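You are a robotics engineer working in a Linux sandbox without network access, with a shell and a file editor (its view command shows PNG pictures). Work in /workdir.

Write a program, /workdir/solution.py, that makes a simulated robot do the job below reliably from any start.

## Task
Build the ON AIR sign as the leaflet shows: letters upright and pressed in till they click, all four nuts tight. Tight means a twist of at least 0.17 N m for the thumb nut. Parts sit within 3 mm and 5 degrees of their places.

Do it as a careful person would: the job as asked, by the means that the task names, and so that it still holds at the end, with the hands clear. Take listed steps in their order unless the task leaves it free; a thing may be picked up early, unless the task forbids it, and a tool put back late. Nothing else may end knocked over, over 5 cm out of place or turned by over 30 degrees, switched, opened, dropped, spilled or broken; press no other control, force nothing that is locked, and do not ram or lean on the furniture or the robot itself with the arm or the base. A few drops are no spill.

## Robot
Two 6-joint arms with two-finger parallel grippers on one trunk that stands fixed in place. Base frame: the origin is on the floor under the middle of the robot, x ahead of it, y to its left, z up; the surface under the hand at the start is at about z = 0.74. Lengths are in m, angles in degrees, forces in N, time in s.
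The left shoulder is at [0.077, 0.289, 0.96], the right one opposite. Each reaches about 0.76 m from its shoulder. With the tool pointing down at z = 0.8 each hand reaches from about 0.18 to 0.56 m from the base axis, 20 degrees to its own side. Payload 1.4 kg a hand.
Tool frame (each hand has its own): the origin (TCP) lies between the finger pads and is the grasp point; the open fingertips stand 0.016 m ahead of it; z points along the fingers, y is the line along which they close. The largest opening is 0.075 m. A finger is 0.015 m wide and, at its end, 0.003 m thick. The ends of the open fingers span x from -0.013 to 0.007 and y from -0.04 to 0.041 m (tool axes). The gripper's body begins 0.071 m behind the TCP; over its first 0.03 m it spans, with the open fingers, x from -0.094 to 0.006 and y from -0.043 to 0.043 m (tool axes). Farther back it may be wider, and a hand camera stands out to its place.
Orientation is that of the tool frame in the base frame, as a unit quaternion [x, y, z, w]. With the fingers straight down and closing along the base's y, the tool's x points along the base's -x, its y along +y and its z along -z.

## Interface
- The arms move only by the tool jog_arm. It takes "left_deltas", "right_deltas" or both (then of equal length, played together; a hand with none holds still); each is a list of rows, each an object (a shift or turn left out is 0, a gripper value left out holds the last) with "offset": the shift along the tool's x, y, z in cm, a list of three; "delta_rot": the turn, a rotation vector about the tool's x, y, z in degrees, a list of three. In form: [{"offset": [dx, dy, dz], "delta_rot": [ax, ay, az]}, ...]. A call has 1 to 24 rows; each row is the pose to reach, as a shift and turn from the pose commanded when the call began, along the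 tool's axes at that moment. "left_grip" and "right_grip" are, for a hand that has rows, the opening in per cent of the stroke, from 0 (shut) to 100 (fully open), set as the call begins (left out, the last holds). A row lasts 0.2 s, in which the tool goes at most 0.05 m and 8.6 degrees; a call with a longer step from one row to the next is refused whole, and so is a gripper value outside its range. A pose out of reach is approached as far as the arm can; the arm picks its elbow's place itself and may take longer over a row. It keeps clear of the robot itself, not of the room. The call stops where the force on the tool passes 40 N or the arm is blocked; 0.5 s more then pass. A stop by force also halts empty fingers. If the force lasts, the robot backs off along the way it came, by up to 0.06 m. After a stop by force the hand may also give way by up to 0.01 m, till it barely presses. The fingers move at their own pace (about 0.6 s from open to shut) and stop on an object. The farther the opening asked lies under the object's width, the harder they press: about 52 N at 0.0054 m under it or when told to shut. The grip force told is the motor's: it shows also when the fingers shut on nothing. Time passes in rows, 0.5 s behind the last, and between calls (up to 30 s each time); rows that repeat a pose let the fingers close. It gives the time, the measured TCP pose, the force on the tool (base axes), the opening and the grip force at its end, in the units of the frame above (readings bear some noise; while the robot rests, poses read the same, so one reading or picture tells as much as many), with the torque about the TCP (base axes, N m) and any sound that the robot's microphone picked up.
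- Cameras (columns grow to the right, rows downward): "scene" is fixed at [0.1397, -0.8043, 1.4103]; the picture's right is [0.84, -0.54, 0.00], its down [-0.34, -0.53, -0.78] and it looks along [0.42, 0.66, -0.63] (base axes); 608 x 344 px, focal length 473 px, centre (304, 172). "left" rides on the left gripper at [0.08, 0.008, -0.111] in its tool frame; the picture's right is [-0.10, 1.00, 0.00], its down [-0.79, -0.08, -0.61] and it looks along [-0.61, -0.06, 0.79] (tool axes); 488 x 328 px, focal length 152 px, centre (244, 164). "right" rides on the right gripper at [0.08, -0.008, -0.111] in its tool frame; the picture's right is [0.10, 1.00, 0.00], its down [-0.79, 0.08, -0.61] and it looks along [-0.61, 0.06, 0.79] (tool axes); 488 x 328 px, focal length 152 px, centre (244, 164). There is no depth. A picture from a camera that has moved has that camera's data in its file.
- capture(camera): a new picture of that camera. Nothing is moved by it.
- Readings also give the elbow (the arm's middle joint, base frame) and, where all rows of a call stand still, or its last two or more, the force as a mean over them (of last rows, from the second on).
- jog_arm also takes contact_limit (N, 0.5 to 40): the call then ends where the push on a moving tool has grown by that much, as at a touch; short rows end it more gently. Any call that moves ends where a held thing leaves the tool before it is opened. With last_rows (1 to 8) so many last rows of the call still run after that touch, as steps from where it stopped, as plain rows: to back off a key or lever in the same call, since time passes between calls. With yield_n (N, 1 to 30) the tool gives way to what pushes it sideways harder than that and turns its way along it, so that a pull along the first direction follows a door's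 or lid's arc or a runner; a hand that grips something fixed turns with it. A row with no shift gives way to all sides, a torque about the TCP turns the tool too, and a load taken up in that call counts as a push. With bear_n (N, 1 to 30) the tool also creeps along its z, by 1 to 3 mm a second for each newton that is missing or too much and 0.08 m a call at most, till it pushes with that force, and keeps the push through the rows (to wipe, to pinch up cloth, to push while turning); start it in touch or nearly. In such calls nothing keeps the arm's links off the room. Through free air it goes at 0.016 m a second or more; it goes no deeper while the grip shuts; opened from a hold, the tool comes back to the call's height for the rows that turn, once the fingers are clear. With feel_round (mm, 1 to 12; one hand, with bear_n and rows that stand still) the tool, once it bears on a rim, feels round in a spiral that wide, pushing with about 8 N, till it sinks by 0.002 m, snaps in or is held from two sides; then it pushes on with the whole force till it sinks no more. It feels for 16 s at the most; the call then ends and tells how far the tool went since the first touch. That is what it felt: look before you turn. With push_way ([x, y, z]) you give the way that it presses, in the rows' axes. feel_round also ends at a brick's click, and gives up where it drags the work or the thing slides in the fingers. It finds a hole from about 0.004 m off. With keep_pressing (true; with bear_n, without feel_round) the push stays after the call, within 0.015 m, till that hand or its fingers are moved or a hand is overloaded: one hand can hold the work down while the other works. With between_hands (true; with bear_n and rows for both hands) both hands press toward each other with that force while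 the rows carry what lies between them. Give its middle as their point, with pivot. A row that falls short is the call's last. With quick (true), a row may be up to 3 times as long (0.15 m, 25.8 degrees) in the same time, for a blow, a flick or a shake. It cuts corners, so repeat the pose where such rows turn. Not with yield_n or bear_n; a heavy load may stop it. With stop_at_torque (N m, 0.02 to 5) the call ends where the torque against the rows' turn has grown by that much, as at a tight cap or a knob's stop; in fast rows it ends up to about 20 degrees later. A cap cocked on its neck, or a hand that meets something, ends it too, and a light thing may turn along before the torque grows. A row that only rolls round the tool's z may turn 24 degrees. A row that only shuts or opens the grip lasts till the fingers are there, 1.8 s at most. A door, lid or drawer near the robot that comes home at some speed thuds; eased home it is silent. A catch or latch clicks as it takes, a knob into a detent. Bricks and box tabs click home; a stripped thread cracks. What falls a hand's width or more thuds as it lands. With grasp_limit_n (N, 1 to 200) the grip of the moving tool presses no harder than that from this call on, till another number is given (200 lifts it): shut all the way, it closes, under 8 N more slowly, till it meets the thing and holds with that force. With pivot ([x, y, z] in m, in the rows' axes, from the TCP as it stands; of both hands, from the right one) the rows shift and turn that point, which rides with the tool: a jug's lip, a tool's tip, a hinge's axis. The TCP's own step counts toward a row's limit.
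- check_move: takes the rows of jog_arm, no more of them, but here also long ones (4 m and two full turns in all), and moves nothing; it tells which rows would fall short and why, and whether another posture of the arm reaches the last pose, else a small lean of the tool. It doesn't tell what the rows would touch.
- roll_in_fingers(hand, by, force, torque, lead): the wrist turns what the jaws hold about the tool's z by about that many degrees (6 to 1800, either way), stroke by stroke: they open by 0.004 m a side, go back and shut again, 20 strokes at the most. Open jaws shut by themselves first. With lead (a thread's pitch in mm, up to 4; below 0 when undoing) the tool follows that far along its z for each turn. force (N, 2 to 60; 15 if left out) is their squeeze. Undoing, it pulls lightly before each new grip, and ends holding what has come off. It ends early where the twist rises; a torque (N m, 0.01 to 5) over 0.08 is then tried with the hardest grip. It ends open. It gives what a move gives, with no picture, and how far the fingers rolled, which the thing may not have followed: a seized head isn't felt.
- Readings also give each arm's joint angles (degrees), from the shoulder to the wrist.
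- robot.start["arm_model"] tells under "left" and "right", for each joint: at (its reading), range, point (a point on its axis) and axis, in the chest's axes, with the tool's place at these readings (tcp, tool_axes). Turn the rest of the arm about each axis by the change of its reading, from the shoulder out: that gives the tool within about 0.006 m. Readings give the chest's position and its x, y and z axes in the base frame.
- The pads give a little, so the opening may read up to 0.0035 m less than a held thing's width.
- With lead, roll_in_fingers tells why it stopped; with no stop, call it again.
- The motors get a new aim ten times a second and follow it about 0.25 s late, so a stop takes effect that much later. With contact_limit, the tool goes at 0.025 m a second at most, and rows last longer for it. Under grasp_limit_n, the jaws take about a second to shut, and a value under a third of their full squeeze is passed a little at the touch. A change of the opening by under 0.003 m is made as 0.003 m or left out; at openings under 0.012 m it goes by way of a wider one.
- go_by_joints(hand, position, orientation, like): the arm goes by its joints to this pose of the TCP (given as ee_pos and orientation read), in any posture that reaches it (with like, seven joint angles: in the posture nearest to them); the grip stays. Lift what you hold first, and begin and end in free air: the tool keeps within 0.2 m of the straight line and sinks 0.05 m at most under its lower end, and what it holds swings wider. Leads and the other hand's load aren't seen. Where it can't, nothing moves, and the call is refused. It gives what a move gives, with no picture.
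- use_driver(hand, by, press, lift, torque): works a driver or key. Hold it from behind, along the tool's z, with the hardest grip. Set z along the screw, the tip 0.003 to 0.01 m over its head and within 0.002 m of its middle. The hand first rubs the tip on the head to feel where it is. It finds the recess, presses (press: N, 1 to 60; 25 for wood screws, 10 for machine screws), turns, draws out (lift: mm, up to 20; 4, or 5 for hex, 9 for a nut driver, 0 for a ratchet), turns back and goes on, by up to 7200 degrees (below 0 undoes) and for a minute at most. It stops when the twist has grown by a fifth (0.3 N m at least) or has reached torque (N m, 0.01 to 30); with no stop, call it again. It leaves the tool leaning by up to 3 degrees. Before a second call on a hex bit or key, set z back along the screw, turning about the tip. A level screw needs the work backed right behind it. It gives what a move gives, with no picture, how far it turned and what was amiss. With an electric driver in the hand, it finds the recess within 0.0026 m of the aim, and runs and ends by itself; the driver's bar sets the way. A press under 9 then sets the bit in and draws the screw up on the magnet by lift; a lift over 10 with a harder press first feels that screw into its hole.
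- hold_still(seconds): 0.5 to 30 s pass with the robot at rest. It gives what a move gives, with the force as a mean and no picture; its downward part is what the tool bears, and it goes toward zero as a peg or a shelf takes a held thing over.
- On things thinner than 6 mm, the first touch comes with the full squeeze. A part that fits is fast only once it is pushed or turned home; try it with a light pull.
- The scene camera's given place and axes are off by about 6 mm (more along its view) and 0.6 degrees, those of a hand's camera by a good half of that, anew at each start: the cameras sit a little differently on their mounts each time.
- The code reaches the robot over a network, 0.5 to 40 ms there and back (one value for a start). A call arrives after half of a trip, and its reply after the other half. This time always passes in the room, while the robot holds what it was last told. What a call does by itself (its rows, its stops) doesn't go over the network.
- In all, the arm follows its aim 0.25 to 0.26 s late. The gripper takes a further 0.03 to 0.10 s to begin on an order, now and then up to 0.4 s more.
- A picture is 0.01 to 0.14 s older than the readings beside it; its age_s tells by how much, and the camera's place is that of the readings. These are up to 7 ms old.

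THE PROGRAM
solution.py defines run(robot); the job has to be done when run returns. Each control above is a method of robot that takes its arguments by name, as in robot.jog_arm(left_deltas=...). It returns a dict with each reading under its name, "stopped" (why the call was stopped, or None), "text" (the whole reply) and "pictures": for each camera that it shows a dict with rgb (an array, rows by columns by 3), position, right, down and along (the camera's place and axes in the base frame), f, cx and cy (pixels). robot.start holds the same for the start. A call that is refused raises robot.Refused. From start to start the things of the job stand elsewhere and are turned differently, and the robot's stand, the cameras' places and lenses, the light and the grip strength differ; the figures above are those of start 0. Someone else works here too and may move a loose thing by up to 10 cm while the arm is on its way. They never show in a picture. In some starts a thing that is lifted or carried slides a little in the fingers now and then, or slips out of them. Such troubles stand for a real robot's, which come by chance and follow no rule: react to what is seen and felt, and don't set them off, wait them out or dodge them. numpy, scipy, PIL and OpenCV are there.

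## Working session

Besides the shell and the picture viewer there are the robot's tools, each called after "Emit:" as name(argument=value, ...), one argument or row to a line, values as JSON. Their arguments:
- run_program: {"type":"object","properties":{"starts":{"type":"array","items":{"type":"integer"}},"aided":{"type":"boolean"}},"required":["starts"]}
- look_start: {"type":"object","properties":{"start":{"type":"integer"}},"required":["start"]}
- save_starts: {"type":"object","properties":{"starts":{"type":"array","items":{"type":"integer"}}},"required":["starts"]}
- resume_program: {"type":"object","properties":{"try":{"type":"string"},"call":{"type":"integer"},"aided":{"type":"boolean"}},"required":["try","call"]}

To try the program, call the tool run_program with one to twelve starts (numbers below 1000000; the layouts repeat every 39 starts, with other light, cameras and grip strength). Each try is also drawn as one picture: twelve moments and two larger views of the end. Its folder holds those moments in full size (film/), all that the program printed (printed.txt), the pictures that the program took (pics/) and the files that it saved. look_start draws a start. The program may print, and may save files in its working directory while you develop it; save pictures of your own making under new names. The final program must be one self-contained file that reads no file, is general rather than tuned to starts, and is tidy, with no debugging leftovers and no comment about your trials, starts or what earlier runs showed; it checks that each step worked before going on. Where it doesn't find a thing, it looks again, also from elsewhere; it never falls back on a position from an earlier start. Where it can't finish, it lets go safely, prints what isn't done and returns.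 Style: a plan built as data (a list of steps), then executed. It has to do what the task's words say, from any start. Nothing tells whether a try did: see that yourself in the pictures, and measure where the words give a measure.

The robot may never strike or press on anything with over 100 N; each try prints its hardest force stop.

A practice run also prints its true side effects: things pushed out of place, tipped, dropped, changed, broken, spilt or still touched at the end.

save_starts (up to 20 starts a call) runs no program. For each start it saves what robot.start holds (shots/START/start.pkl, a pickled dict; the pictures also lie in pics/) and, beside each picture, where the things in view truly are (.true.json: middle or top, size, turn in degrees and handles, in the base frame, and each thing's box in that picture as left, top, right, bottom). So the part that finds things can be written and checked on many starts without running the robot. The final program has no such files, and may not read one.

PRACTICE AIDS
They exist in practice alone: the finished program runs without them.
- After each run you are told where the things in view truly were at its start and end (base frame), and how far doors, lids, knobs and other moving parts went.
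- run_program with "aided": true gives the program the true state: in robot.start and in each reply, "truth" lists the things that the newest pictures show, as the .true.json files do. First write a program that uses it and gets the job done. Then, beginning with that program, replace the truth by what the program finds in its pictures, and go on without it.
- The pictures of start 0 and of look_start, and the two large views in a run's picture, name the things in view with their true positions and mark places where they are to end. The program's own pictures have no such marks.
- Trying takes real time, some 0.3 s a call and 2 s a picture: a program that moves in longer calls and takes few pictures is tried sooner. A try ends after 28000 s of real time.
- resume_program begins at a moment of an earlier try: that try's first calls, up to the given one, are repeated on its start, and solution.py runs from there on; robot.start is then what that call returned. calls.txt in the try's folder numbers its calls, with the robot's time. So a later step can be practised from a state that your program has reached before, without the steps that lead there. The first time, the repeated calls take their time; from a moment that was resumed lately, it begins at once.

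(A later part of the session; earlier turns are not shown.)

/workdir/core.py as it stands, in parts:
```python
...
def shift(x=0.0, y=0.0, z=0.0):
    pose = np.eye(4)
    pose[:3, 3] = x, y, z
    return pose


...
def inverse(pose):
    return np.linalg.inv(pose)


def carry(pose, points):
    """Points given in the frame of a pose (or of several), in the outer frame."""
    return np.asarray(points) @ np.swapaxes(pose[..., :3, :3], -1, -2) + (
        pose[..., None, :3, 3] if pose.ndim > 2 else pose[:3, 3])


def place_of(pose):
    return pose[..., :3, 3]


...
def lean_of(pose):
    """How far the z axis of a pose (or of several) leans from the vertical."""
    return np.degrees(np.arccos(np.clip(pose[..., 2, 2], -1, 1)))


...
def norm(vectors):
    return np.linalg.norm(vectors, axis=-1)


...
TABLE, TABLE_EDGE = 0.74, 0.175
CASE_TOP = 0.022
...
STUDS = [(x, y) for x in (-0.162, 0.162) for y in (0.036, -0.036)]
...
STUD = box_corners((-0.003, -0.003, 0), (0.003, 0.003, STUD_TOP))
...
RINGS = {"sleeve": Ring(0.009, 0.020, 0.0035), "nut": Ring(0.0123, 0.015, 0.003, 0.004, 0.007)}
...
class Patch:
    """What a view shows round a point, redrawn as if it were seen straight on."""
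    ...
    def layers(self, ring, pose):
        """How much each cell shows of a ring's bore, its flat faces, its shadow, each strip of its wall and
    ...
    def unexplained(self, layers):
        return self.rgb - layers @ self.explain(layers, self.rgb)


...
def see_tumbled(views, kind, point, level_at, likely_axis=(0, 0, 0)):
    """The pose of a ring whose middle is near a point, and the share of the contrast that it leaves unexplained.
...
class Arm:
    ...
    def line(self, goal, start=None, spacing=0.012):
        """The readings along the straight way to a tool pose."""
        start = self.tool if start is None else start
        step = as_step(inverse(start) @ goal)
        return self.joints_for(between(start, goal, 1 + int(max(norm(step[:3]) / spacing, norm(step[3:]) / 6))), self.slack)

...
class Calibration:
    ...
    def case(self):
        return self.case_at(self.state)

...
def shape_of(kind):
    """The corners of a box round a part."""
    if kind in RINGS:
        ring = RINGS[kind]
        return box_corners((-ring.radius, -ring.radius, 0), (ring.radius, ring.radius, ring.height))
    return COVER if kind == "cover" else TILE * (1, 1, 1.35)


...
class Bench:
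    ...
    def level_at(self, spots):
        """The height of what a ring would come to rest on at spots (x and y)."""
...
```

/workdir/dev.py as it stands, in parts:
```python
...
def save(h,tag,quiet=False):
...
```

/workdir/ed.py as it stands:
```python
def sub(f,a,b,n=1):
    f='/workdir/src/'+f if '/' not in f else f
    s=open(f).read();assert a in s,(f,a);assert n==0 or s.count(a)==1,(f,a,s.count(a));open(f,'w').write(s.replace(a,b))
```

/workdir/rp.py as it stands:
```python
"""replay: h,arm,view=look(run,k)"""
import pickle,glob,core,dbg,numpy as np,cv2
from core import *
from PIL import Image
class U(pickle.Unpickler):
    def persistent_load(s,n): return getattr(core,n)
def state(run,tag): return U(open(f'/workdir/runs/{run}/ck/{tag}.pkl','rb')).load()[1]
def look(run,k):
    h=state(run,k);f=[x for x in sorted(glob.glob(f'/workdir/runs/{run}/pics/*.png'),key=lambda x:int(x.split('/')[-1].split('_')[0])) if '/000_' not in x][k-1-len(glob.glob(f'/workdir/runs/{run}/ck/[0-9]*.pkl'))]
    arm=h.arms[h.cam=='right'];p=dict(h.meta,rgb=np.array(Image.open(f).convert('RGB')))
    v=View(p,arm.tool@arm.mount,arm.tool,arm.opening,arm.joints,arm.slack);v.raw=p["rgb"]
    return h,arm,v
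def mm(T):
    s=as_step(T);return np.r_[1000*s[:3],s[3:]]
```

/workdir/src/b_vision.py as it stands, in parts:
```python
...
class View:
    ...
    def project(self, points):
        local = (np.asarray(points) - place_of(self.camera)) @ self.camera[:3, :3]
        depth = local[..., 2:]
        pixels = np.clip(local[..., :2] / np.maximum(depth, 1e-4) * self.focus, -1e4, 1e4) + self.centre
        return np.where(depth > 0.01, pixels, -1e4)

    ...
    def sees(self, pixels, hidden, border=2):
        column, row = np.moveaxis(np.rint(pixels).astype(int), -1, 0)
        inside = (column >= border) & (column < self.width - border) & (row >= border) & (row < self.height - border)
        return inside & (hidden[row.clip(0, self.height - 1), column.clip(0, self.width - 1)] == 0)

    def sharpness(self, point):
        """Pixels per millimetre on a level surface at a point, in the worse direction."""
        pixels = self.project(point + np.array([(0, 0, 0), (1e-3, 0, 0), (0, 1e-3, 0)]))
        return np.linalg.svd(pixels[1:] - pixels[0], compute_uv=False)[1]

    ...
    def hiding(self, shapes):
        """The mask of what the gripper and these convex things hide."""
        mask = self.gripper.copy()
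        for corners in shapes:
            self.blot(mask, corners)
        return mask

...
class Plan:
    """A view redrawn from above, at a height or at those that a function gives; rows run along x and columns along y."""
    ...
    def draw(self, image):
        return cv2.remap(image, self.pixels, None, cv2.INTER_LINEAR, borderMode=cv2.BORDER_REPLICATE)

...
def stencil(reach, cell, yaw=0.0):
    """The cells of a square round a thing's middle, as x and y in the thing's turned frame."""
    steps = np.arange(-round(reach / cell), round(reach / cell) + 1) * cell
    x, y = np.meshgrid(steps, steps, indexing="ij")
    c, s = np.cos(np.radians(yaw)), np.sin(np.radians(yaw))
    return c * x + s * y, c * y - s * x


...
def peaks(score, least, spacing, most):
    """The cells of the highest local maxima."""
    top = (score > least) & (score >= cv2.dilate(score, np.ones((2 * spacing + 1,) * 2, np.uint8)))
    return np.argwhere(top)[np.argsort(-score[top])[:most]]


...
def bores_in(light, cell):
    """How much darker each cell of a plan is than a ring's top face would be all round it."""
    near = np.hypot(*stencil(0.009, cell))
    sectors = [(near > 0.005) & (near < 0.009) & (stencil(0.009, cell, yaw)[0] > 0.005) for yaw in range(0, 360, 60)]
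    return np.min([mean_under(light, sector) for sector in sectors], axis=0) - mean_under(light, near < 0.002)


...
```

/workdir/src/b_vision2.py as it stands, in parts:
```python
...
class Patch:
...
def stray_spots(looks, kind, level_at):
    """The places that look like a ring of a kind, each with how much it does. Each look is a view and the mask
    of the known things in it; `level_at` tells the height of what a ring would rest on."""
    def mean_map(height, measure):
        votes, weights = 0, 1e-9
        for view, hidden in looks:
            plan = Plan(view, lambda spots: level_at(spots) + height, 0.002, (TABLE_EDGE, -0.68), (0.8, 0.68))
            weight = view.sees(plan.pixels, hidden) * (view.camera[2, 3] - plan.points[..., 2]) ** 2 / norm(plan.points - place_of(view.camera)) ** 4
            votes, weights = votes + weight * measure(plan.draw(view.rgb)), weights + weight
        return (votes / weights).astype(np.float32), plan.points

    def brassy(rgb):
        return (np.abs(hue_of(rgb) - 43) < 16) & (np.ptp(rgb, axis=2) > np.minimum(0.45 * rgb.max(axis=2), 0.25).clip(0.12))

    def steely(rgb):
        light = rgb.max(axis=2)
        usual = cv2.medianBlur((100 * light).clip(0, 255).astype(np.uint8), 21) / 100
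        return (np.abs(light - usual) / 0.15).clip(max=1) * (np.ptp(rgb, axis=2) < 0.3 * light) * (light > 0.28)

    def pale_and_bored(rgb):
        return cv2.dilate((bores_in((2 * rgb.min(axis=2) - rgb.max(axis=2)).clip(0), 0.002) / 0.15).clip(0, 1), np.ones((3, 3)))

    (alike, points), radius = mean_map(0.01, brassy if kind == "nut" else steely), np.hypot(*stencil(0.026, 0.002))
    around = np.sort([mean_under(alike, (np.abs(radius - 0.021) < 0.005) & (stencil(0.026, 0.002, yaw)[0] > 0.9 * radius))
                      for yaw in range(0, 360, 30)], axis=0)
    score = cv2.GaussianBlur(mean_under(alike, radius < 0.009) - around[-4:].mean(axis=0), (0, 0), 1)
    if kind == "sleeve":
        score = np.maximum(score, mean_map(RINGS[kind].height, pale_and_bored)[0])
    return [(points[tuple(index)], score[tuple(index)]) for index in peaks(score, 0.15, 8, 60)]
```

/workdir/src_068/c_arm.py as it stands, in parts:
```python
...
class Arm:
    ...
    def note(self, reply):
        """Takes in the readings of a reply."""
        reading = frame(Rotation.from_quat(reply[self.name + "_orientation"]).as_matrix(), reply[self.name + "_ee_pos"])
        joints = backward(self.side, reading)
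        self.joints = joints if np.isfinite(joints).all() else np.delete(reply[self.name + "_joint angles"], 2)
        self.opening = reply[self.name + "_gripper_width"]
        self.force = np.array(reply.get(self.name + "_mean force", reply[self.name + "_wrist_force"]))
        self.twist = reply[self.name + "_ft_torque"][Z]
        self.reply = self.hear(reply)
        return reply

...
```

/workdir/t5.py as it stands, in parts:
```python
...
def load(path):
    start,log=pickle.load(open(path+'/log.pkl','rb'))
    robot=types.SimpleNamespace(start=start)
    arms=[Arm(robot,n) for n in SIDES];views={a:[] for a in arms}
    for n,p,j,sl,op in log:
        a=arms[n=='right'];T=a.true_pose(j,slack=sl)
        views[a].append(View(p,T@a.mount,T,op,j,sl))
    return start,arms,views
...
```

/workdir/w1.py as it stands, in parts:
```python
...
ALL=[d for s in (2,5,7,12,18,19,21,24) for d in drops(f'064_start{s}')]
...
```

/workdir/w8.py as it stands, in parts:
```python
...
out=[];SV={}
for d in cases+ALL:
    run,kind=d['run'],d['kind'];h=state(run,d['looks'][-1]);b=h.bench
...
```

```bash
cd /workdir && cat src/g_cover.py | sed -n 112,230p; sed -n 215,262p src/c_arm.py; cat z47.py | head -20 | cut -c1-200; cat z53.py | cut -c1-220
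```

```text
def take_cover(hands):
    """Pinches the cover by its top edge and draws it out of its stand."""
    bench = hands.bench
    arm, hold, lean, laying = taking_way(hands)
    pinched = tipped_cover(bench.stand, lean) @ hold
    met = frame(pinched[:3, :3], place_of(tipped_cover(bench.stand, 0) @ hold))
    above = arm.way_up(arm.joints_for(met), met[2, 3] + 0.04)
    hands.travel(arm, above[-1], COVER_OPENING)
    before = bench.stand
    if not bench.see_stand([hands.watch(carry(before @ COVER_IN_STAND, COVER_RIM), [hands.other(arm)]).picture()]):
        raise Setback("the cover is not where it was")
    if flat_gap(before, bench.stand) > 0.008:
        raise Setback("the cover has been moved")
    hands.rest(hands.other(arm))
    arm.follow(above[::-1])
    arm.follow(arm.line(pinched), opening=0, rest=3, grasp_limit_n=200)
    if not 0.001 < arm.opening < 0.008:
        raise Setback("the cover is not in the fingers")
    arm.load, bench.cover_in_stand = Load("cover", inverse(hold), COVER_THICKNESS, laying=laying), False
    arm.rise(0.035)
    return arm


def lay_cover(hands, arm):
    """Leans the held cover on the far studs, opens the jaws to let it down, and draws the lower finger out."""
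    bench, watcher = hands.bench, hands.other(arm)

    def way():
        hold, (tilt, steeper) = inverse(arm.load.pose), arm.load.laying
        bite = max(COVER_BITE, carry(hold, FINGER_FACE)[:, 1].max() - COVER[0, 1])
        return leaning_cover(bench.case, tilt) @ hold, letting_down(bench.case, hold, tilt, steeper, bite)

    hands.travel(arm, arm.joints_for(shift(z=0.022) @ way()[0]))
    hands.watch(carry(arm.tool @ arm.load.pose, COVER_RIM), [watcher])
    for height, tolerance in ((0.012, 0.004), (0.005, 0.0015)):
        cover = see_cover(hands, watcher, inverse(bench.case) @ arm.tool @ arm.load.pose)
        arm.load.pose = inverse(arm.tool) @ bench.case @ cover
        leaning, (flat, sunk, out) = way()
        Descent(arm, shift(z=height) @ leaning, carry(arm.load.pose, HOLES)).alight((tolerance, 0.003))
    hands.rest(watcher)
    arm.glide(shift(z=-0.002) @ leaning)
    for share, pose in zip((1 / 3, 2 / 3, 1), between(leaning, flat, 3)):
        arm.glide(pose, opening=COVER_THICKNESS + share * (STROKE - COVER_THICKNESS))
    arm.load, bench.cover = None, shift(z=COVER_ON_STUDS)
    arm.glide(sunk)
    arm.glide(out)
    arm.rise(0.05)


def hole_errors(cover):
    """For a cover's pose in the case's frame, the way from each hole to its seat on a stud."""
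    return HOLES * (1, 1, 0) + (0, 0, COVER_SEAT) - carry(cover, HOLES)


def nudge_cover(hands, holes, way, beyond):
    """Pushes the cover's edge with the side of the fingertips, one way along an axis of the case, until
    some of its holes have dropped or gone a little beyond their studs."""
    bench, depth = hands.bench, 0.008
    edge = carry(bench.case @ bench.cover, np.where(way, -way * COVER[-1], HOLES[holes].mean(axis=0) * (0.9, 0.9, -1)))
    ahead = bench.case[:3, :3] @ way
    tips = carry(PRESSES, np.vstack([on_finger(FINGER_BALLS[:, :3], sign, 0) for sign in (-1, 1)]))
    tools = PRESSES.copy()
    tools[:, :3, 3] += edge - (0, 0, depth) - np.outer(np.where(tips[..., 2] < depth + 0.002, tips @ ahead, -1).max(axis=1) + 0.009, ahead)
    costs = [hands.press_costs(arm, tools) + PRESS_TILTS / 15 for arm in hands.arms]
    arm, tool = hands.cheapest(costs, tools, "the cover's edge cannot be reached")
    hands.travel(arm, hands.hover(arm, tool, 0.03), 0.0)
    watcher = hands.watch(carry(bench.case @ bench.cover, COVER_RIM), [hands.other(arm)])
    arm.glide(tool)
    arm.glide(shift(*(0.004 * ahead)) @ tool)
    per_metre = (arm.joints_for(shift(*(0.01 * ahead)) @ tool) - arm.joints_for(tool)) / 0.01
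    for _ in range(16):
        bench.cover = see_cover(hands, watcher, bench.cover)
        errors = hole_errors(bench.cover)[holes].mean(axis=0)
        left = errors @ way + beyond
        if left < 0.0004 or errors[2] > -0.005 or place_of(arm.tool - tool) @ ahead > 0.035:
            break
        arm.send([arm.joints + arm.lead + per_metre * np.clip(0.6 * left, 0.001, 0.005)])
    arm.glide(shift(*(-0.004 * ahead)) @ arm.tool)
    arm.follow(arm.way_up(arm.joints, tool[2, 3] + 0.03))
    bench.cover = see_cover(hands, watcher, bench.cover)
    hands.rest(watcher)


def seat_cover(hands):
    """Nudges the cover wherever it still lies on a stud, until its holes have dropped over all four."""
    bench = hands.bench
    for arm in hands.arms:
        hands.rest(arm)
    bench.cover = see_cover(hands, hands.watch(carry(bench.case @ bench.cover, COVER_RIM), hands.arms), bench.cover)
    for _ in range(14):
        errors = hole_errors(bench.cover)
        if np.abs(errors).max() < 0.004:
            return
        raised = errors[:, 2] < errors[:, 2].min() + 0.006
        ends = [raised & (side * HOLES[:, 0] > 0) for side in (-1, 1)]
        choices = [(raised, X)] + [(end, Y) for end in ends if end.any()]
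        holes, axis = max(choices, key=lambda choice: abs(errors[choice[0], choice[1]].mean()))
        error = errors[holes, axis].mean()
        nudge_cover(hands, holes, np.sign(error) * np.eye(3)[axis], 0.001 * (abs(error) < 0.001))
    raise Setback("the cover does not drop over the studs")


def fit_cover_on_studs(hands):
    """Brings the cover from wherever it is to its seat on the sleeves."""
    if hands.bench.cover_in_stand:
        take_cover(hands)
    for arm in hands.arms:
        if arm.load:
            lay_cover(hands, arm)
    seat_cover(hands)

    @property
    def height(self):
        """How far above the goal the tool is, allowing for its give under a push."""
        rise = carry(self.arm.tool, self.points) - carry(self.goal, self.points)
        return rise[:, 2].mean() + GIVE_PER_NEWTON * self.arm.force[2]

    def alight(self, tolerance, height=0.0):
        """Hops down to a height until it is met, sideways and vertically; tells whether it was."""
        for attempt in range(8):
            trust = self.doubt / (self.doubt + 1)
            self.doubt = trust + 0.08
            self.go(height + self.HOP)
            self.go(height, trust, pace=0.15, rest=2)
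            if (self.arm.miss(self.pose(height, self.rock), self.points) < np.array(tolerance) * (1 + 0.15 * attempt)).all():
                return True
            if self.borne and self.height > height + 0.004:
                break
        return False

    def lean(self):
        """Pushes straight down a little: a far-stretched arm is too soft to feel a touch otherwise."""
        push = self.arm.give_under(np.array([0, 0, -TOUCH_FORCE]), carry(self.arm.tool, self.points).mean(axis=0))
        self.arm.send([self.arm.joints + self.arm.lead + push], pace=0.15, rest=2)

    def sink(self, heights, enough):
        """Goes down through some heights until something bears the tool or it is low enough; returns its height."""
        for height in heights:
            self.go(height, pace=0.08, rest=2)
            if not self.borne and self.height > max(height + 0.003, enough):
                self.lean()
            if self.borne or self.height < enough:
                break
        return self.height

    def touch(self, tolerance, enough=-1.0):
        """Goes down until something bears the tool or a height is passed; returns the height reached."""
        if self.alight((tolerance, 0.004), 0.006) or not self.borne:
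            if self.sink((-0.005, -0.009, -0.013), enough) >= enough and not self.borne:
                raise Setback("nothing was felt where something should be")
        return self.height


class Calibration:
    """A Kalman filter over both arms' faults and the case's x, y and yaw, fed with views of the case."""
    JITTER = spread(3e-4, 0.07)

    def __init__(self, arms):
from sim import *
import sim,sys
from rp import state
def H(s,dx=0.012):
    h=sim.hands(s);b=h.bench;S=shift(dx)
    b.case=S@b.case;b.stand=S@b.stand;b.depth+=dx
    for p in b.loose: p.pose=S@p.pose
    return h
def best(h,p,holds=None):
    holds=holds or holds_of(p.kind)
    c=[(h.grasp_costs(a,p.pose,p.kind,holds,PICK_ROOM,p)[0]) for a in h.arms];i=np.unravel_index(np.argmin(c),np.shape(c))
    return round(float(np.min(c)),1),'LR'[i[0]],holds[i[1]].pitch
if __name__=='__main__':
  for s in range(39):
    h=H(s);b=h.bench;out=[]
    for kind in list(POCKETS)+['sleeve','nut']:
        if kind=='nut': b.cover_in_stand=False
        ps=[p for p in b.loose if p.kind==kind]
        while ps:
            r=[best(h,p) for p in ps];k=int(np.argmin([x[0] for x in r]));p=ps.pop(k)
from z47 import *
from rp import state
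import core
C0=core.COVER_IN_STAND.copy()
for run,tag,k in (('063_start25','s3','A'),('063_start30','s3','A')):
    h=state(run,tag);b=h.bench;p=[p for p in b.loose if p.kind==k][0];S0=b.stand;print(run,'case',1000*carry(inverse(b.stand),place_of(b.case)),yaw_of(b.case)-yaw_of(b.stand),'leaflet',1000*carry(inverse(b.stand),place_o
    for d,t,yaw in itertools.product((-80,),(0,20,40),(0,10,20)):
        core.COVER_IN_STAND=shift(d/1000)@C0;b.stand=S0@shift(y=t/1000)@turn(Z,yaw)
        gap=carry(inverse(b.case),carry(b.stand@shift(d/1000),surface_points(box_corners((-.18,0,0),(.18,.003,0)))));g=norm((np.abs(gap[:,:2])-CASE[-1,:2]).clip(0)).min()
        gap=carry(inverse(b.case),carry(b.stand,surface_points(STAND)));g=min(g,norm((np.abs(gap[:,:2])-CASE[-1,:2]).clip(0)).min())
        r=h.drag_way(p);print('  ',d,t,yaw,'to case %.0f'%(1000*g),'drag',r and (r[0].name,'tilt %.0f'%(180-lean_of(r[1])),1000*r[2][:2],'gap %.0f'%(1000*h.gaps(r[0],r[0].joints_for(shift(*place_of(p.pose))@shift(z=.017)
    core.COVER_IN_STAND=C0;b.stand=S0
    holds,hc=cover_holds()
    for arm in h.arms:
      for d in (0,-80,-160):
        c=cover_costs(h,arm,(facing(S0@shift(d/1000))@C0)@holds,COVER_OPENING)+hc;print(arm.name,d,'best hold cost %.1f'%c.min(),1000*place_of(holds[c.argmin()]))
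```

```bash
cd /workdir && python3 - <<'EOF'
from ed import sub
sub('c_arm.py','''        self.opening = reply[self.name + "_gripper_width"]
''','''        self.opening = reply[self.name + "_gripper_width"]
        self.clamping = reply[self.name + "_grip_force"] > 3 and self.opening > 0.001
''')
EOF
grep -n "stand" src/*.py | grep -v "^src/g_cover\|^src/d_bench\|\"\"\"\|^src/b_vision" | cut -c1-160; cat sim.py | cut -c1-200; sleep 420; tail -1 w8.log
```

```text
src/f_hands.py:112:        if not bench.see_stand(views):
src/f_hands.py:114:        bench.leaflet = find_leaflet(views, bench.stand[0, 3])
src/f_hands.py:130:        if self.bench.cover_in_stand:
src/f_hands.py:131:            self.bench.see_stand(views)
"""offline Hands from a true layout"""
from core import *
from lay import layout
import types
np.set_printoptions(precision=1,suppress=True,linewidth=220)
NAMES=dict(zip('ONAIR',['red letter tile','orange letter tile','yellow letter tile','green letter tile','blue letter tile']))|{'sleeve':'spacer sleeve','nut':'thumb nut'}
def P(t): return shift(*t['centre'][:2],TABLE)@turn(Z,t['yaw'])
def hands(s):
    st={}
    for n in SIDES: st|={n+'_orientation':[0,1,0,0],n+'_ee_pos':[.3,.3*SIDES[n],.95],n+'_gripper_width':.075,n+'_wrist_force':[0,0,0],n+'_ft_torque':[0,0,0]}
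    h=Hands(types.SimpleNamespace(start=st));b=h.bench;L=layout(s)
    for a in h.arms: a.joints=lookout(a,*LOOKOUTS[0])
    b.case=P(L['sign case'][0]);b.stand=P(L['clear cover'][0])
    b.loose=[Part(k,P(t),1,2) for k,n in NAMES.items() for t in L[n]]
    b.depth=max([p.pose[0,3] for p in b.loose]+[carry(b.stand,COVER)[:,0].max()])
    b.bare=np.mgrid[.2:.7:.02,-.55:.55:.02].reshape(2,-1).T
    return h
def before_cover(h):
    b=h.bench;b.loose=[p for p in b.loose if p.kind=='nut']
    b.fitted=[Part(k,shift(x,0,POCKET_FLOOR)) for k,x in POCKETS.items()]+[Part('sleeve',shift(*xy,CASE_TOP)) for xy in STUDS]
    return h
54 None 555.763353048
```

```bash
cd /workdir && sleep 400; tail -1 w8.log; cat > w9.py <<'EOF'
from rp import *
import pickle
D=pickle.load(open('W8.pkl','rb'))
def rank(d,f):
    sp=sorted(((f(d,s,c),norm((s-d['c'])[:2])<.025) for s,c in d['spots']),reverse=True)
    return next((i for i,(c,t) in enumerate(sp) if t),99)
def old(d,s): return max([c for q,c in d['old'] if norm((q-s)[:2])<.016],default=0)
def stud(d,s): return norm((d['studs']-s)[:,:2]).min()<.014
F={'raw':lambda d,s,c:c,'old':lambda d,s,c:c-old(d,s),'old+stud':lambda d,s,c:c-old(d,s)-stud(d,s)}
for kind in RINGS:
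    E=[d for d in D if d['kind']==kind]
    for n,f in F.items(): print(kind,n,[rank(d,f) for d in E])
    print('score',[round(float(max([c for s,c in d['spots'] if norm((s-d['c'])[:2])<.025],default=0)),2) for d in E])
    print('false',[round(float(max([F['old+stud'](d,s,c) for s,c in d['spots'] if norm((s-d['c'])[:2])>.025],default=0)),2) for d in E])
    print('tilt',[int(d['tilt']) for d in E])
    t=[u for d in E for s,p,u in d['fits'] if norm((s-d['c'])[:2])<.025];f=[u for d in E for s,p,u in d['fits'] if norm((s-d['c'])[:2])>.025]
    print('unexpl true',np.percentile(t,[10,50,75,90,100]).round(2),'false',np.percentile(f,[0,10,25,50,75]).round(2))
EOF
python3 w9.py 2>&1 | tail -20 | sed 's/, / /g'
```

```text
94 None 953.438303726
sleeve raw [99 99 99 99 0 99 99 0 99 0 0 99 0 99 0 0 0 99 99 99 99 99 99 99 99 0 99 99 0 0 0 0 99 0 0 99 0 0 99 99 99 99 99 0 0 0 0 99 99 99 99]
sleeve old [99 99 99 99 0 99 99 0 99 0 0 99 0 99 0 0 0 99 99 99 99 99 99 99 99 0 99 99 0 0 0 0 99 0 0 99 0 0 99 99 99 99 99 0 0 0 0 99 99 99 99]
sleeve old+stud [99 99 99 99 0 99 99 0 99 0 0 99 0 99 0 0 0 99 99 99 99 99 99 99 99 0 99 99 0 0 0 0 99 0 0 99 0 0 99 99 99 99 99 0 0 0 0 99 99 99 99]
score [0.0 0.0 0.0 0.0 1.0 0.0 0.0 1.0 0.0 1.0 1.0 0.0 1.0 0.0 1.0 1.0 1.0 0.0 0.0 0.0 0.0 0.0 0.0 0.0 0.0 1.0 0.0 0.0 1.0 1.0 1.0 1.0 0.0 1.0 1.0 0.0 1.0 1.0 0.0 0.0 0.0 0.0 0.0 1.0 1.0 1.0 1.0 0.0 0.0 0.0 0.0]
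false [1.0 1.0 1.0 1.0 1.0 0.19 1.0 1.0 1.0 1.0 1.0 1.0 1.0 1.0 1.0 1.0 1.0 1.0 1.0 1.0 1.0 1.0 1.0 1.0 1.0 1.0 1.0 1.0 1.0 1.0 1.0 1.0 1.0 1.0 1.0 1.0 1.0 1.0 1.0 1.0 1.0 1.0 1.0 1.0 1.0 1.0 1.0 1.0 1.0 1.0 1.0]
tilt [0 90 0 0 0 0 0 0 0 0 0 0 0 0 0 0 0 0 0 90 0 0 0 0 0 0 4 90 0 0 0 0 52 90 180 0 90 0 0 90 0 90 90 0 0 0 0 0 0 180 180]
unexpl true [0.05 0.09 0.15 0.42 0.74] false [0.13 0.22 0.28 0.4  0.5 ]
nut raw [0 0 6 0 0 0 0 99 0 0 0 1 0 2 99 1 0 1 99 0 99 0 0 0 0 0 0 99 99 1 99 0 2 99 99 0 0 0 0 99 3 99 3]
nut old [0 0 3 0 0 0 0 99 0 0 0 1 0 1 99 2 0 1 99 0 99 0 1 0 0 0 0 99 99 1 99 0 2 99 99 0 0 0 0 99 2 99 2]
nut old+stud [0 0 3 0 0 0 0 99 0 0 0 1 0 1 99 2 0 1 99 0 99 0 1 0 0 0 0 99 99 1 99 0 2 99 99 0 0 0 0 99 2 99 2]
score [0.87 0.5 0.28 0.68 0.94 0.9 0.83 0.0 0.82 0.85 0.91 0.87 0.97 0.65 0.0 0.74 0.95 0.93 0.0 0.93 0.0 0.84 0.77 0.76 0.84 0.92 0.48 0.0 0.0 0.69 0.0 0.9 0.52 0.0 0.0 0.89 0.87 0.91 0.83 0.0 0.5 0.0 0.46]
false [0.69 0.46 0.41 0.42 0.47 0.51 0.36 0.74 0.53 0.47 0.46 0.96 0.96 0.96 0.96 0.94 0.94 0.94 0.94 0.49 0.49 0.49 0.49 0.31 0.31 0.31 0.31 0.93 0.93 0.93 0.92 0.89 0.89 0.89 0.89 0.53 0.53 0.53 0.53 0.94 0.94 0.94 0.94]
tilt [0 0 180 0 0 0 0 180 0 0 180 180 0 0 7 90 180 0 0 180 0 0 0 0 0 0 180 0 6 0 0 0 0 5 0 0 90 0 90 8 133 0 0]
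unexpl true [0.03 0.05 0.19 0.35 0.44] false [0.02 0.06 0.19 0.35 0.49]
```

```bash
cd /workdir && cat > w10.py <<'EOF'
from rp import *
import pickle
D=pickle.load(open('W8.pkl','rb'))
for i in (0,2,19):
    d=D[i];print(d['run'],d['c'],[((1000*s[:2]).round().astype(int).tolist(),round(float(c),2)) for s,c in d['spots'][:60:7]])
for d in D:
    if d['kind']=='nut' and not any(norm((s-d['c'])[:2])<.025 for s,c in d['spots']): print(d['run'],d['c'],d['tilt'],min((norm((s-d['c'])[:2]),c) for s,c in d['spots']))
EOF
python3 w10.py 2>&1 | tail -20 | sed 's/, / /g; s/np.float[0-9]*//g'
```

```text
068_start31 [ 0.31 -0.03  0.77] [([695 -168] 1.0) ([693 22] 1.0) ([695 -172] 1.0) ([695 -6] 1.0) ([695 24] 1.0) ([689 -198] 1.0) ([689 -6] 1.0) ([691 -198] 1.0) ([691 -6] 1.0)]
068_start32 [ 0.4  -0.37  0.75] [([201 616] 1.0) ([205 616] 1.0) ([307 -124] 1.0) ([383 -300] 1.0) ([385 -300] 1.0) ([381 -300] 1.0) ([317 -300] 1.0) ([313 -290] 1.0) ([309 -92] 1.0)]
068_start37 [ 0.51 -0.2   0.77] [([489 108] 1.0) ([515 -206] 1.0) ([517 -200] 1.0) ([531 -130] 1.0) ([531 -186] 1.0) ([533 -248] 1.0) ([741 -204] 1.0) ([741 -194] 1.0) ([745 -210] 1.0)]
068_start38 [ 0.53 -0.22  0.75] 180 ((0.0651215784242467) (0.15184867))
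064_start2 [ 0.27 -0.36  0.81] 7.0 ((0.03931977714359214) (0.9622148))
064_start5 [ 0.48 -0.38  0.75] 0.0 ((0.06507282810759399) (0.93724203))
064_start7 [ 0.03 -0.16  0.05] 0.0 ((0.45783725966007194) (0.48831692))
064_start18 [ 0.62 -0.12  0.75] 0.0 ((0.21524648525792006) (0.52112615))
064_start18 [ 0.35 -0.36  0.81] 6.0 ((0.22144923046556775) (0.92621815))
064_start18 [ 0.56 -0.38  0.75] 0.0 ((0.045039998862288634) (0.9239857))
064_start19 [ 0.48 -0.28  0.81] 5.0 ((0.02915348795189691) (0.89419717))
064_start19 [ 0.5  -0.16  0.75] 0.0 ((0.03265631850911261) (0.66259164))
064_start24 [ 0.43 -0.46  0.81] 8.0 ((0.026836231843850117) (0.94187385))
064_start24 [ 0.53 -0.26  0.75] 0.0 ((0.037649422223591016) (0.88044167))
```

```bash
cd /workdir && cat > w11.py <<'EOF'
from rp import *
rows=[]
for run,ks in (('068_start31',range(52,64)),('068_start37',range(117,129))):
    views=[look(run,k)[2] for k in ks];b=state(run,ks[-1]).bench
    sh=[carry(b.case@p.pose,shape_of(p.kind)) for p in b.fitted if p.kind in RINGS]+[carry(b.case @ shift(*xy), STUD) for xy in STUDS]
    c=b.case[:2,3];V=W=R=1e-9;V2=0
    for v in views:
        plan=Plan(v,TABLE+CASE_TOP+.02,.0015,c-(.1,.21),c+(.1,.21));rgb=plan.draw(v.rgb)
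        w=v.sees(plan.pixels,v.hiding(sh))*(v.camera[2,3]-plan.points[...,2])**2/norm(plan.points-place_of(v.camera))**4
        bo=cv2.dilate(bores_in((2*rgb.min(2)-rgb.max(2)).clip(0),.0015).clip(0),np.ones((3,3)))
        V=V+w*bo;V2=V2+w*np.tanh(bo/.15);W=W+w;R=R+w[...,None]*rgb
    g=lambda m:np.dstack([m]*3)
    rows.append(np.hstack([R/W[...,None],g(V/W*3),g(V2/W)]))
    for m in (V/W,V2/W):
        m=m.astype(np.float32);print([((1000*carry(inverse(b.case),plan.points[tuple(i)]))[:2].round().astype(int).tolist(),round(float(m[tuple(i)]),2)) for i in peaks(m,.01,8,5)])
n=min(r.shape[1] for r in rows)
Image.fromarray((np.vstack([r[:,:n] for r in rows]).clip(0,1)*255).astype(np.uint8)).resize((1400,450)).save('v/a.png')
EOF
python3 w11.py 2>&1 | tail
```

```text
[([-169, 36], 1.0), ([-157, 35], 1.0), ([-159, 35], 1.0), ([-160, 35], 1.0), ([-162, 36], 1.0)]
[([-35, -34], 0.97), ([-161, 29], 0.89), ([-159, 29], 0.89), ([15, -47], 0.81), ([171, 48], 0.8)]
[([162, 28], 1.0), ([-170, 38], 1.0), ([-171, 38], 1.0), ([-173, 38], 1.0), ([-174, 38], 1.0)]
[([135, 36], 0.98), ([-143, 19], 0.47), ([-115, 13], 0.44), ([-179, 38], 0.43), ([-83, -18], 0.39)]
```

View /workdir/v/a.png

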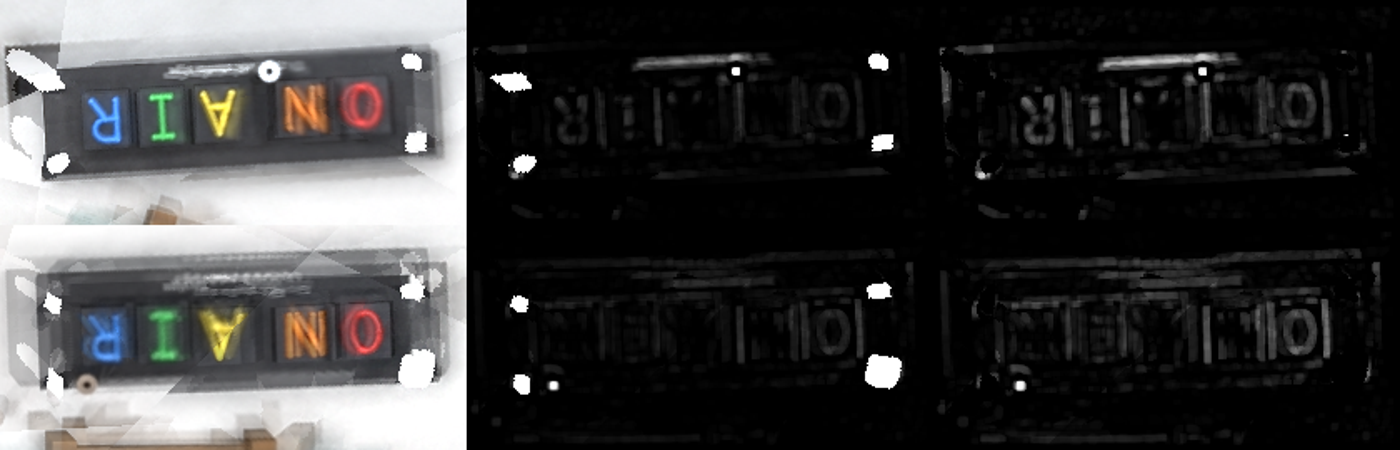

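```bash
cd /workdir && cp src_068/b_vision.py src/b_vision.py && python3 - <<'EOF'
from ed import sub
sub('b_vision2.py','''    def pale_and_bored(rgb):
        return cv2.dilate((bores_in((2 * rgb.min(axis=2) - rgb.max(axis=2)).clip(0), 0.002) / 0.15).clip(0, 1), np.ones((3, 3)))
''','''    def pale(rgb):
        return (2 * rgb.min(axis=2) - rgb.max(axis=2)).clip(0)
''')
sub('b_vision2.py','''        score = np.maximum(score, mean_map(RINGS[kind].height, pale_and_bored)[0])
''','''        tops, weights = mean_map(RINGS[kind].height, pale)
        bored = cv2.erode(tops, (np.abs(radius - 0.0062) < 0.001).astype(np.uint8)) - tops
        score = np.maximum(score, 0.8 * np.tanh(bored / 0.15) * (weights > 3))
''')
sub('b_vision2.py','''        return (votes / weights).astype(np.float32), plan.points
''','''        return (votes / weights).astype(np.float32), weights
''')
sub('b_vision2.py','''    (alike, points), radius = mean_map(0.01, brassy if kind == "nut" else steely), np.hypot(*stencil(0.026, 0.002))
''','''    alike, radius = mean_map(0.01, brassy if kind == "nut" else steely)[0], np.hypot(*stencil(0.026, 0.002))
''')
sub('b_vision2.py','''    return [(points[tuple(index)], score[tuple(index)]) for index in peaks(score, 0.15, 8, 60)]
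''','''    found = peaks(score, 0.15, 8, 60)
    spots = np.array(low) + 0.002 * found
    return list(zip(np.c_[spots, level_at(spots) + 0.01], score[tuple(found.T)]))
''')
sub('b_vision2.py','''    def mean_map(height, measure):
''','''    low, high = (TABLE_EDGE, -0.68), (0.8, 0.68)

    def mean_map(height, measure):
''')
sub('b_vision2.py','0.002, (TABLE_EDGE, -0.68), (0.8, 0.68))','0.002, low, high)')
s=open('w8.py').read()
s=s.replace("for d in cases+ALL:","for d in [d for d in cases+ALL if d['kind']=='sleeve']:").replace("[:6]:","[:0]:").replace("W8.pkl","W8b.pkl")
open('w8b.py','w').write(s)
EOF
python3 build.py; timeout 560 python3 w8b.py > w8.log 2>&1; tail -1 w8.log; sed "s/W8.pkl/W8b.pkl/; s/for kind in RINGS/for kind in ['sleeve']/; /unexpl/d" w9.py > w9b.py; python3 w9b.py 2>&1 | tail -20 | sed 's/, / /g'
```

```text
51 None 140.907287063
sleeve raw [0 5 0 0 0 0 0 5 0 0 0 0 0 1 0 0 0 0 0 13 0 99 0 0 99 0 3 2 0 0 0 0 5 4 2 99 8 0 0 4 0 4 4 0 0 0 0 1 0 0 0]
sleeve old [3 1 0 0 38 0 0 1 22 0 0 0 0 1 0 0 0 0 0 8 0 99 0 0 99 0 2 1 0 0 0 0 2 2 1 99 2 2 45 1 0 1 1 0 0 0 0 1 48 0 0]
sleeve old+stud [3 1 0 0 38 0 0 1 22 0 0 0 0 1 0 0 0 0 0 8 0 99 0 0 99 0 2 1 0 0 0 0 2 2 1 99 2 2 45 1 0 1 1 0 0 0 0 1 48 58 0]
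score [0.8 0.43 0.77 0.74 0.79 0.8 0.8 0.66 0.8 0.8 0.79 0.8 0.79 0.79 0.79 0.8 0.79 0.8 0.8 0.46 0.8 0.0 0.8 0.8 0.0 0.79 0.61 0.51 0.79 0.8 0.73 0.79 0.55 0.68 0.78 0.0 0.5 0.78 0.8 0.55 0.8 0.56 0.55 0.79 0.8 0.78 0.8 0.66 0.8 0.8 0.77]
false [0.74 0.52 0.52 0.72 0.65 0.65 0.7 0.68 0.6 0.79 0.78 0.63 0.53 0.79 0.59 0.56 0.76 0.47 0.62 0.74 0.74 0.74 0.74 0.73 0.73 0.73 0.73 0.58 0.58 0.58 0.58 0.78 0.78 0.78 0.78 0.54 0.54 0.54 0.54 0.6 0.6 0.6 0.6 0.4 0.45 0.45 0.45 0.76 0.76 0.76 0.76]
tilt [0 90 0 0 0 0 0 0 0 0 0 0 0 0 0 0 0 0 0 90 0 0 0 0 0 0 4 90 0 0 0 0 52 90 180 0 90 0 0 90 0 90 90 0 0 0 0 0 0 180 180]
```

```bash
cd /workdir && cat > w12.py <<'EOF'
from rp import *
import re
T,F=[],[]
for s in (31,32,33,36,37,38):
    run=f'068_start{s}';pic=0;prev=None
    for l in open(f'runs/{run}/log.txt'):
        m=re.match(r'  #\d+ capture (\d+)',l)
        if m: pic=int(m[1])
        if l.startswith('INSPECT'):
            kind=l.split("'")[1];c=np.array(re.findall(r'-?[\d.]+',l.split(']')[0]),float)/1000;true='[])' not in l
            h,arm,v=look(run,pic);pose,u=see_tumbled([v],kind,c,h.bench.level_at)
            if pose is None: continue
            p=Patch(v,c,0.);L=p.layers(RINGS[kind],pose);contrast=p.unexplained(p.sectors).std()
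            (T if true else F).append((kind[0],round(u,2),int(lean_of(pose)),round(float(contrast),2),round(float(v.sharpness(c)),1)))
print(sorted(T));print(sorted(F))
EOF
timeout 560 python3 w12.py 2>&1 | tail -20 | sed "s/, / /g; s/np.float[0-9]*//g; s/'//g; s/(\([0-9.]*\))/\1/g"
```

```text
[(n 0.02 88 0.21 0.4) (n 0.02 88 0.23 0.4) (n 0.06 0 0.16 0.9) (n 0.06 179 0.22 0.5) (n 0.07 0 0.22 0.8) (n 0.08 1 0.14 1.0) (n 0.08 1 0.17 0.9) (n 0.09 178 0.27 0.9) (n 0.1 1 0.16 1.0) (n 0.11 0 0.19 0.9) (n 0.12 88 0.18 0.9) (n 0.12 178 0.16 0.9) (n 0.14 0 0.1 0.8) (n 0.14 90 0.2 0.9) (n 0.15 0 0.1 0.7) (n 0.16 89 0.21 0.5) (n 0.16 178 0.17 0.9) (n 0.2 179 0.14 0.5) (n 0.23 0 0.1 1.2) (n 0.23 89 0.19 1.0) (n 0.26 0 0.17 1.2) (n 0.3 89 0.26 0.8) (n 0.31 0 0.22 1.4) (n 0.37 0 0.25 0.9) (n 0.46 0 0.16 1.3) (n 0.6 89 0.2 0.8) (s 0.05 1 0.12 0.9) (s 0.05 1 0.14 0.9) (s 0.05 2 0.12 0.9) (s 0.05 91 0.16 0.9) (s 0.07 1 0.17 0.9) (s 0.08 0 0.25 0.9) (s 0.08 1 0.13 0.9) (s 0.08 88 0.11 0.8) (s 0.09 1 0.14 1.0) (s 0.09 1 0.16 0.9) (s 0.09 1 0.19 0.9) (s 0.09 2 0.17 0.9) (s 0.1 2 0.14 0.9) (s 0.1 89 0.18 0.9) (s 0.1 90 0.12 1.0) (s 0.11 1 0.15 0.9) (s 0.12 89 0.1 1.0) (s 0.12 91 0.18 1.0) (s 0.13 0 0.24 0.9) (s 0.13 2 0.18 0.9) (s 0.13 92 0.2 0.9) (s 0.14 0 0.14 1.0) (s 0.15 0 0.2 0.9) (s 0.15 89 0.15 0.7) (s 0.15 89 0.15 0.9) (s 0.16 89 0.16 0.9) (s 0.16 92 0.12 0.5) (s 0.17 90 0.22 1.0) (s 0.18 91 0.19 0.9) (s 0.2 0 0.16 1.0) (s 0.25 89 0.06 0.5) (s 0.31 1 0.12 0.9) (s 0.32 89 0.1 0.5) (s 0.32 90 0.15 1.0) (s 0.44 1 0.14 1.0) (s 0.54 90 0.14 1.0) (s 0.64 90 0.1 0.8)]
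[(n 0.04 179 0.24 0.5) (n 0.1 179 0.17 0.9) (n 0.18 0 0.12 0.9) (n 0.25 0 0.1 0.9) (s 0.1 90 0.15 1.2) (s 0.11 90 0.2 0.8) (s 0.15 90 0.24 1.0) (s 0.15 90 0.24 1.0) (s 0.18 90 0.17 0.9) (s 0.25 89 0.21 1.0) (s 0.26 90 0.21 1.0) (s 0.3 0 0.17 0.5) (s 0.35 0 0.17 0.5) (s 0.35 89 0.25 0.8) (s 0.36 27 0.21 1.1) (s 0.36 90 0.12 0.5) (s 0.45 0 0.13 0.7) (s 0.47 39 0.17 0.8) (s 0.47 90 0.13 1.0) (s 0.49 1 0.04 0.9)]
```

```bash
cd /workdir && cat > w13.py <<'EOF'
from rp import *
run='068_start32';ims=[]
L=[look(run,k) for k in range(220,233)]
b=L[-1][0].bench
x,y=np.meshgrid(np.arange(-.13,.13,.0005),np.arange(.05,-.05,-.0005))
for h,arm,v in sorted(L,key=lambda t:-t[2].sharpness(place_of(b.stand)))[:4]:
    P=carry(b.stand,np.dstack([x,y,0*x+.008]));im=cv2.remap(v.raw,v.project(P).astype(np.float32),None,cv2.INTER_CUBIC)
    for t in range(-40,41,10): cv2.line(im,(255,100+2*t),(265,100+2*t),(255,0,255),1)
    print(1000*carry(inverse(b.stand),place_of(v.camera)))
    ims.append(im)
Image.fromarray(np.vstack([np.hstack(ims[:2]),np.hstack(ims[2:])])).save('v/a.png')
EOF
python3 w13.py 2>&1 | tail
```

```text
[  3.31  -0.84 208.61]
[-120.73   60.81  226.88]
[ 16.02  86.77 283.78]
[535.4   61.45 225.97]
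```

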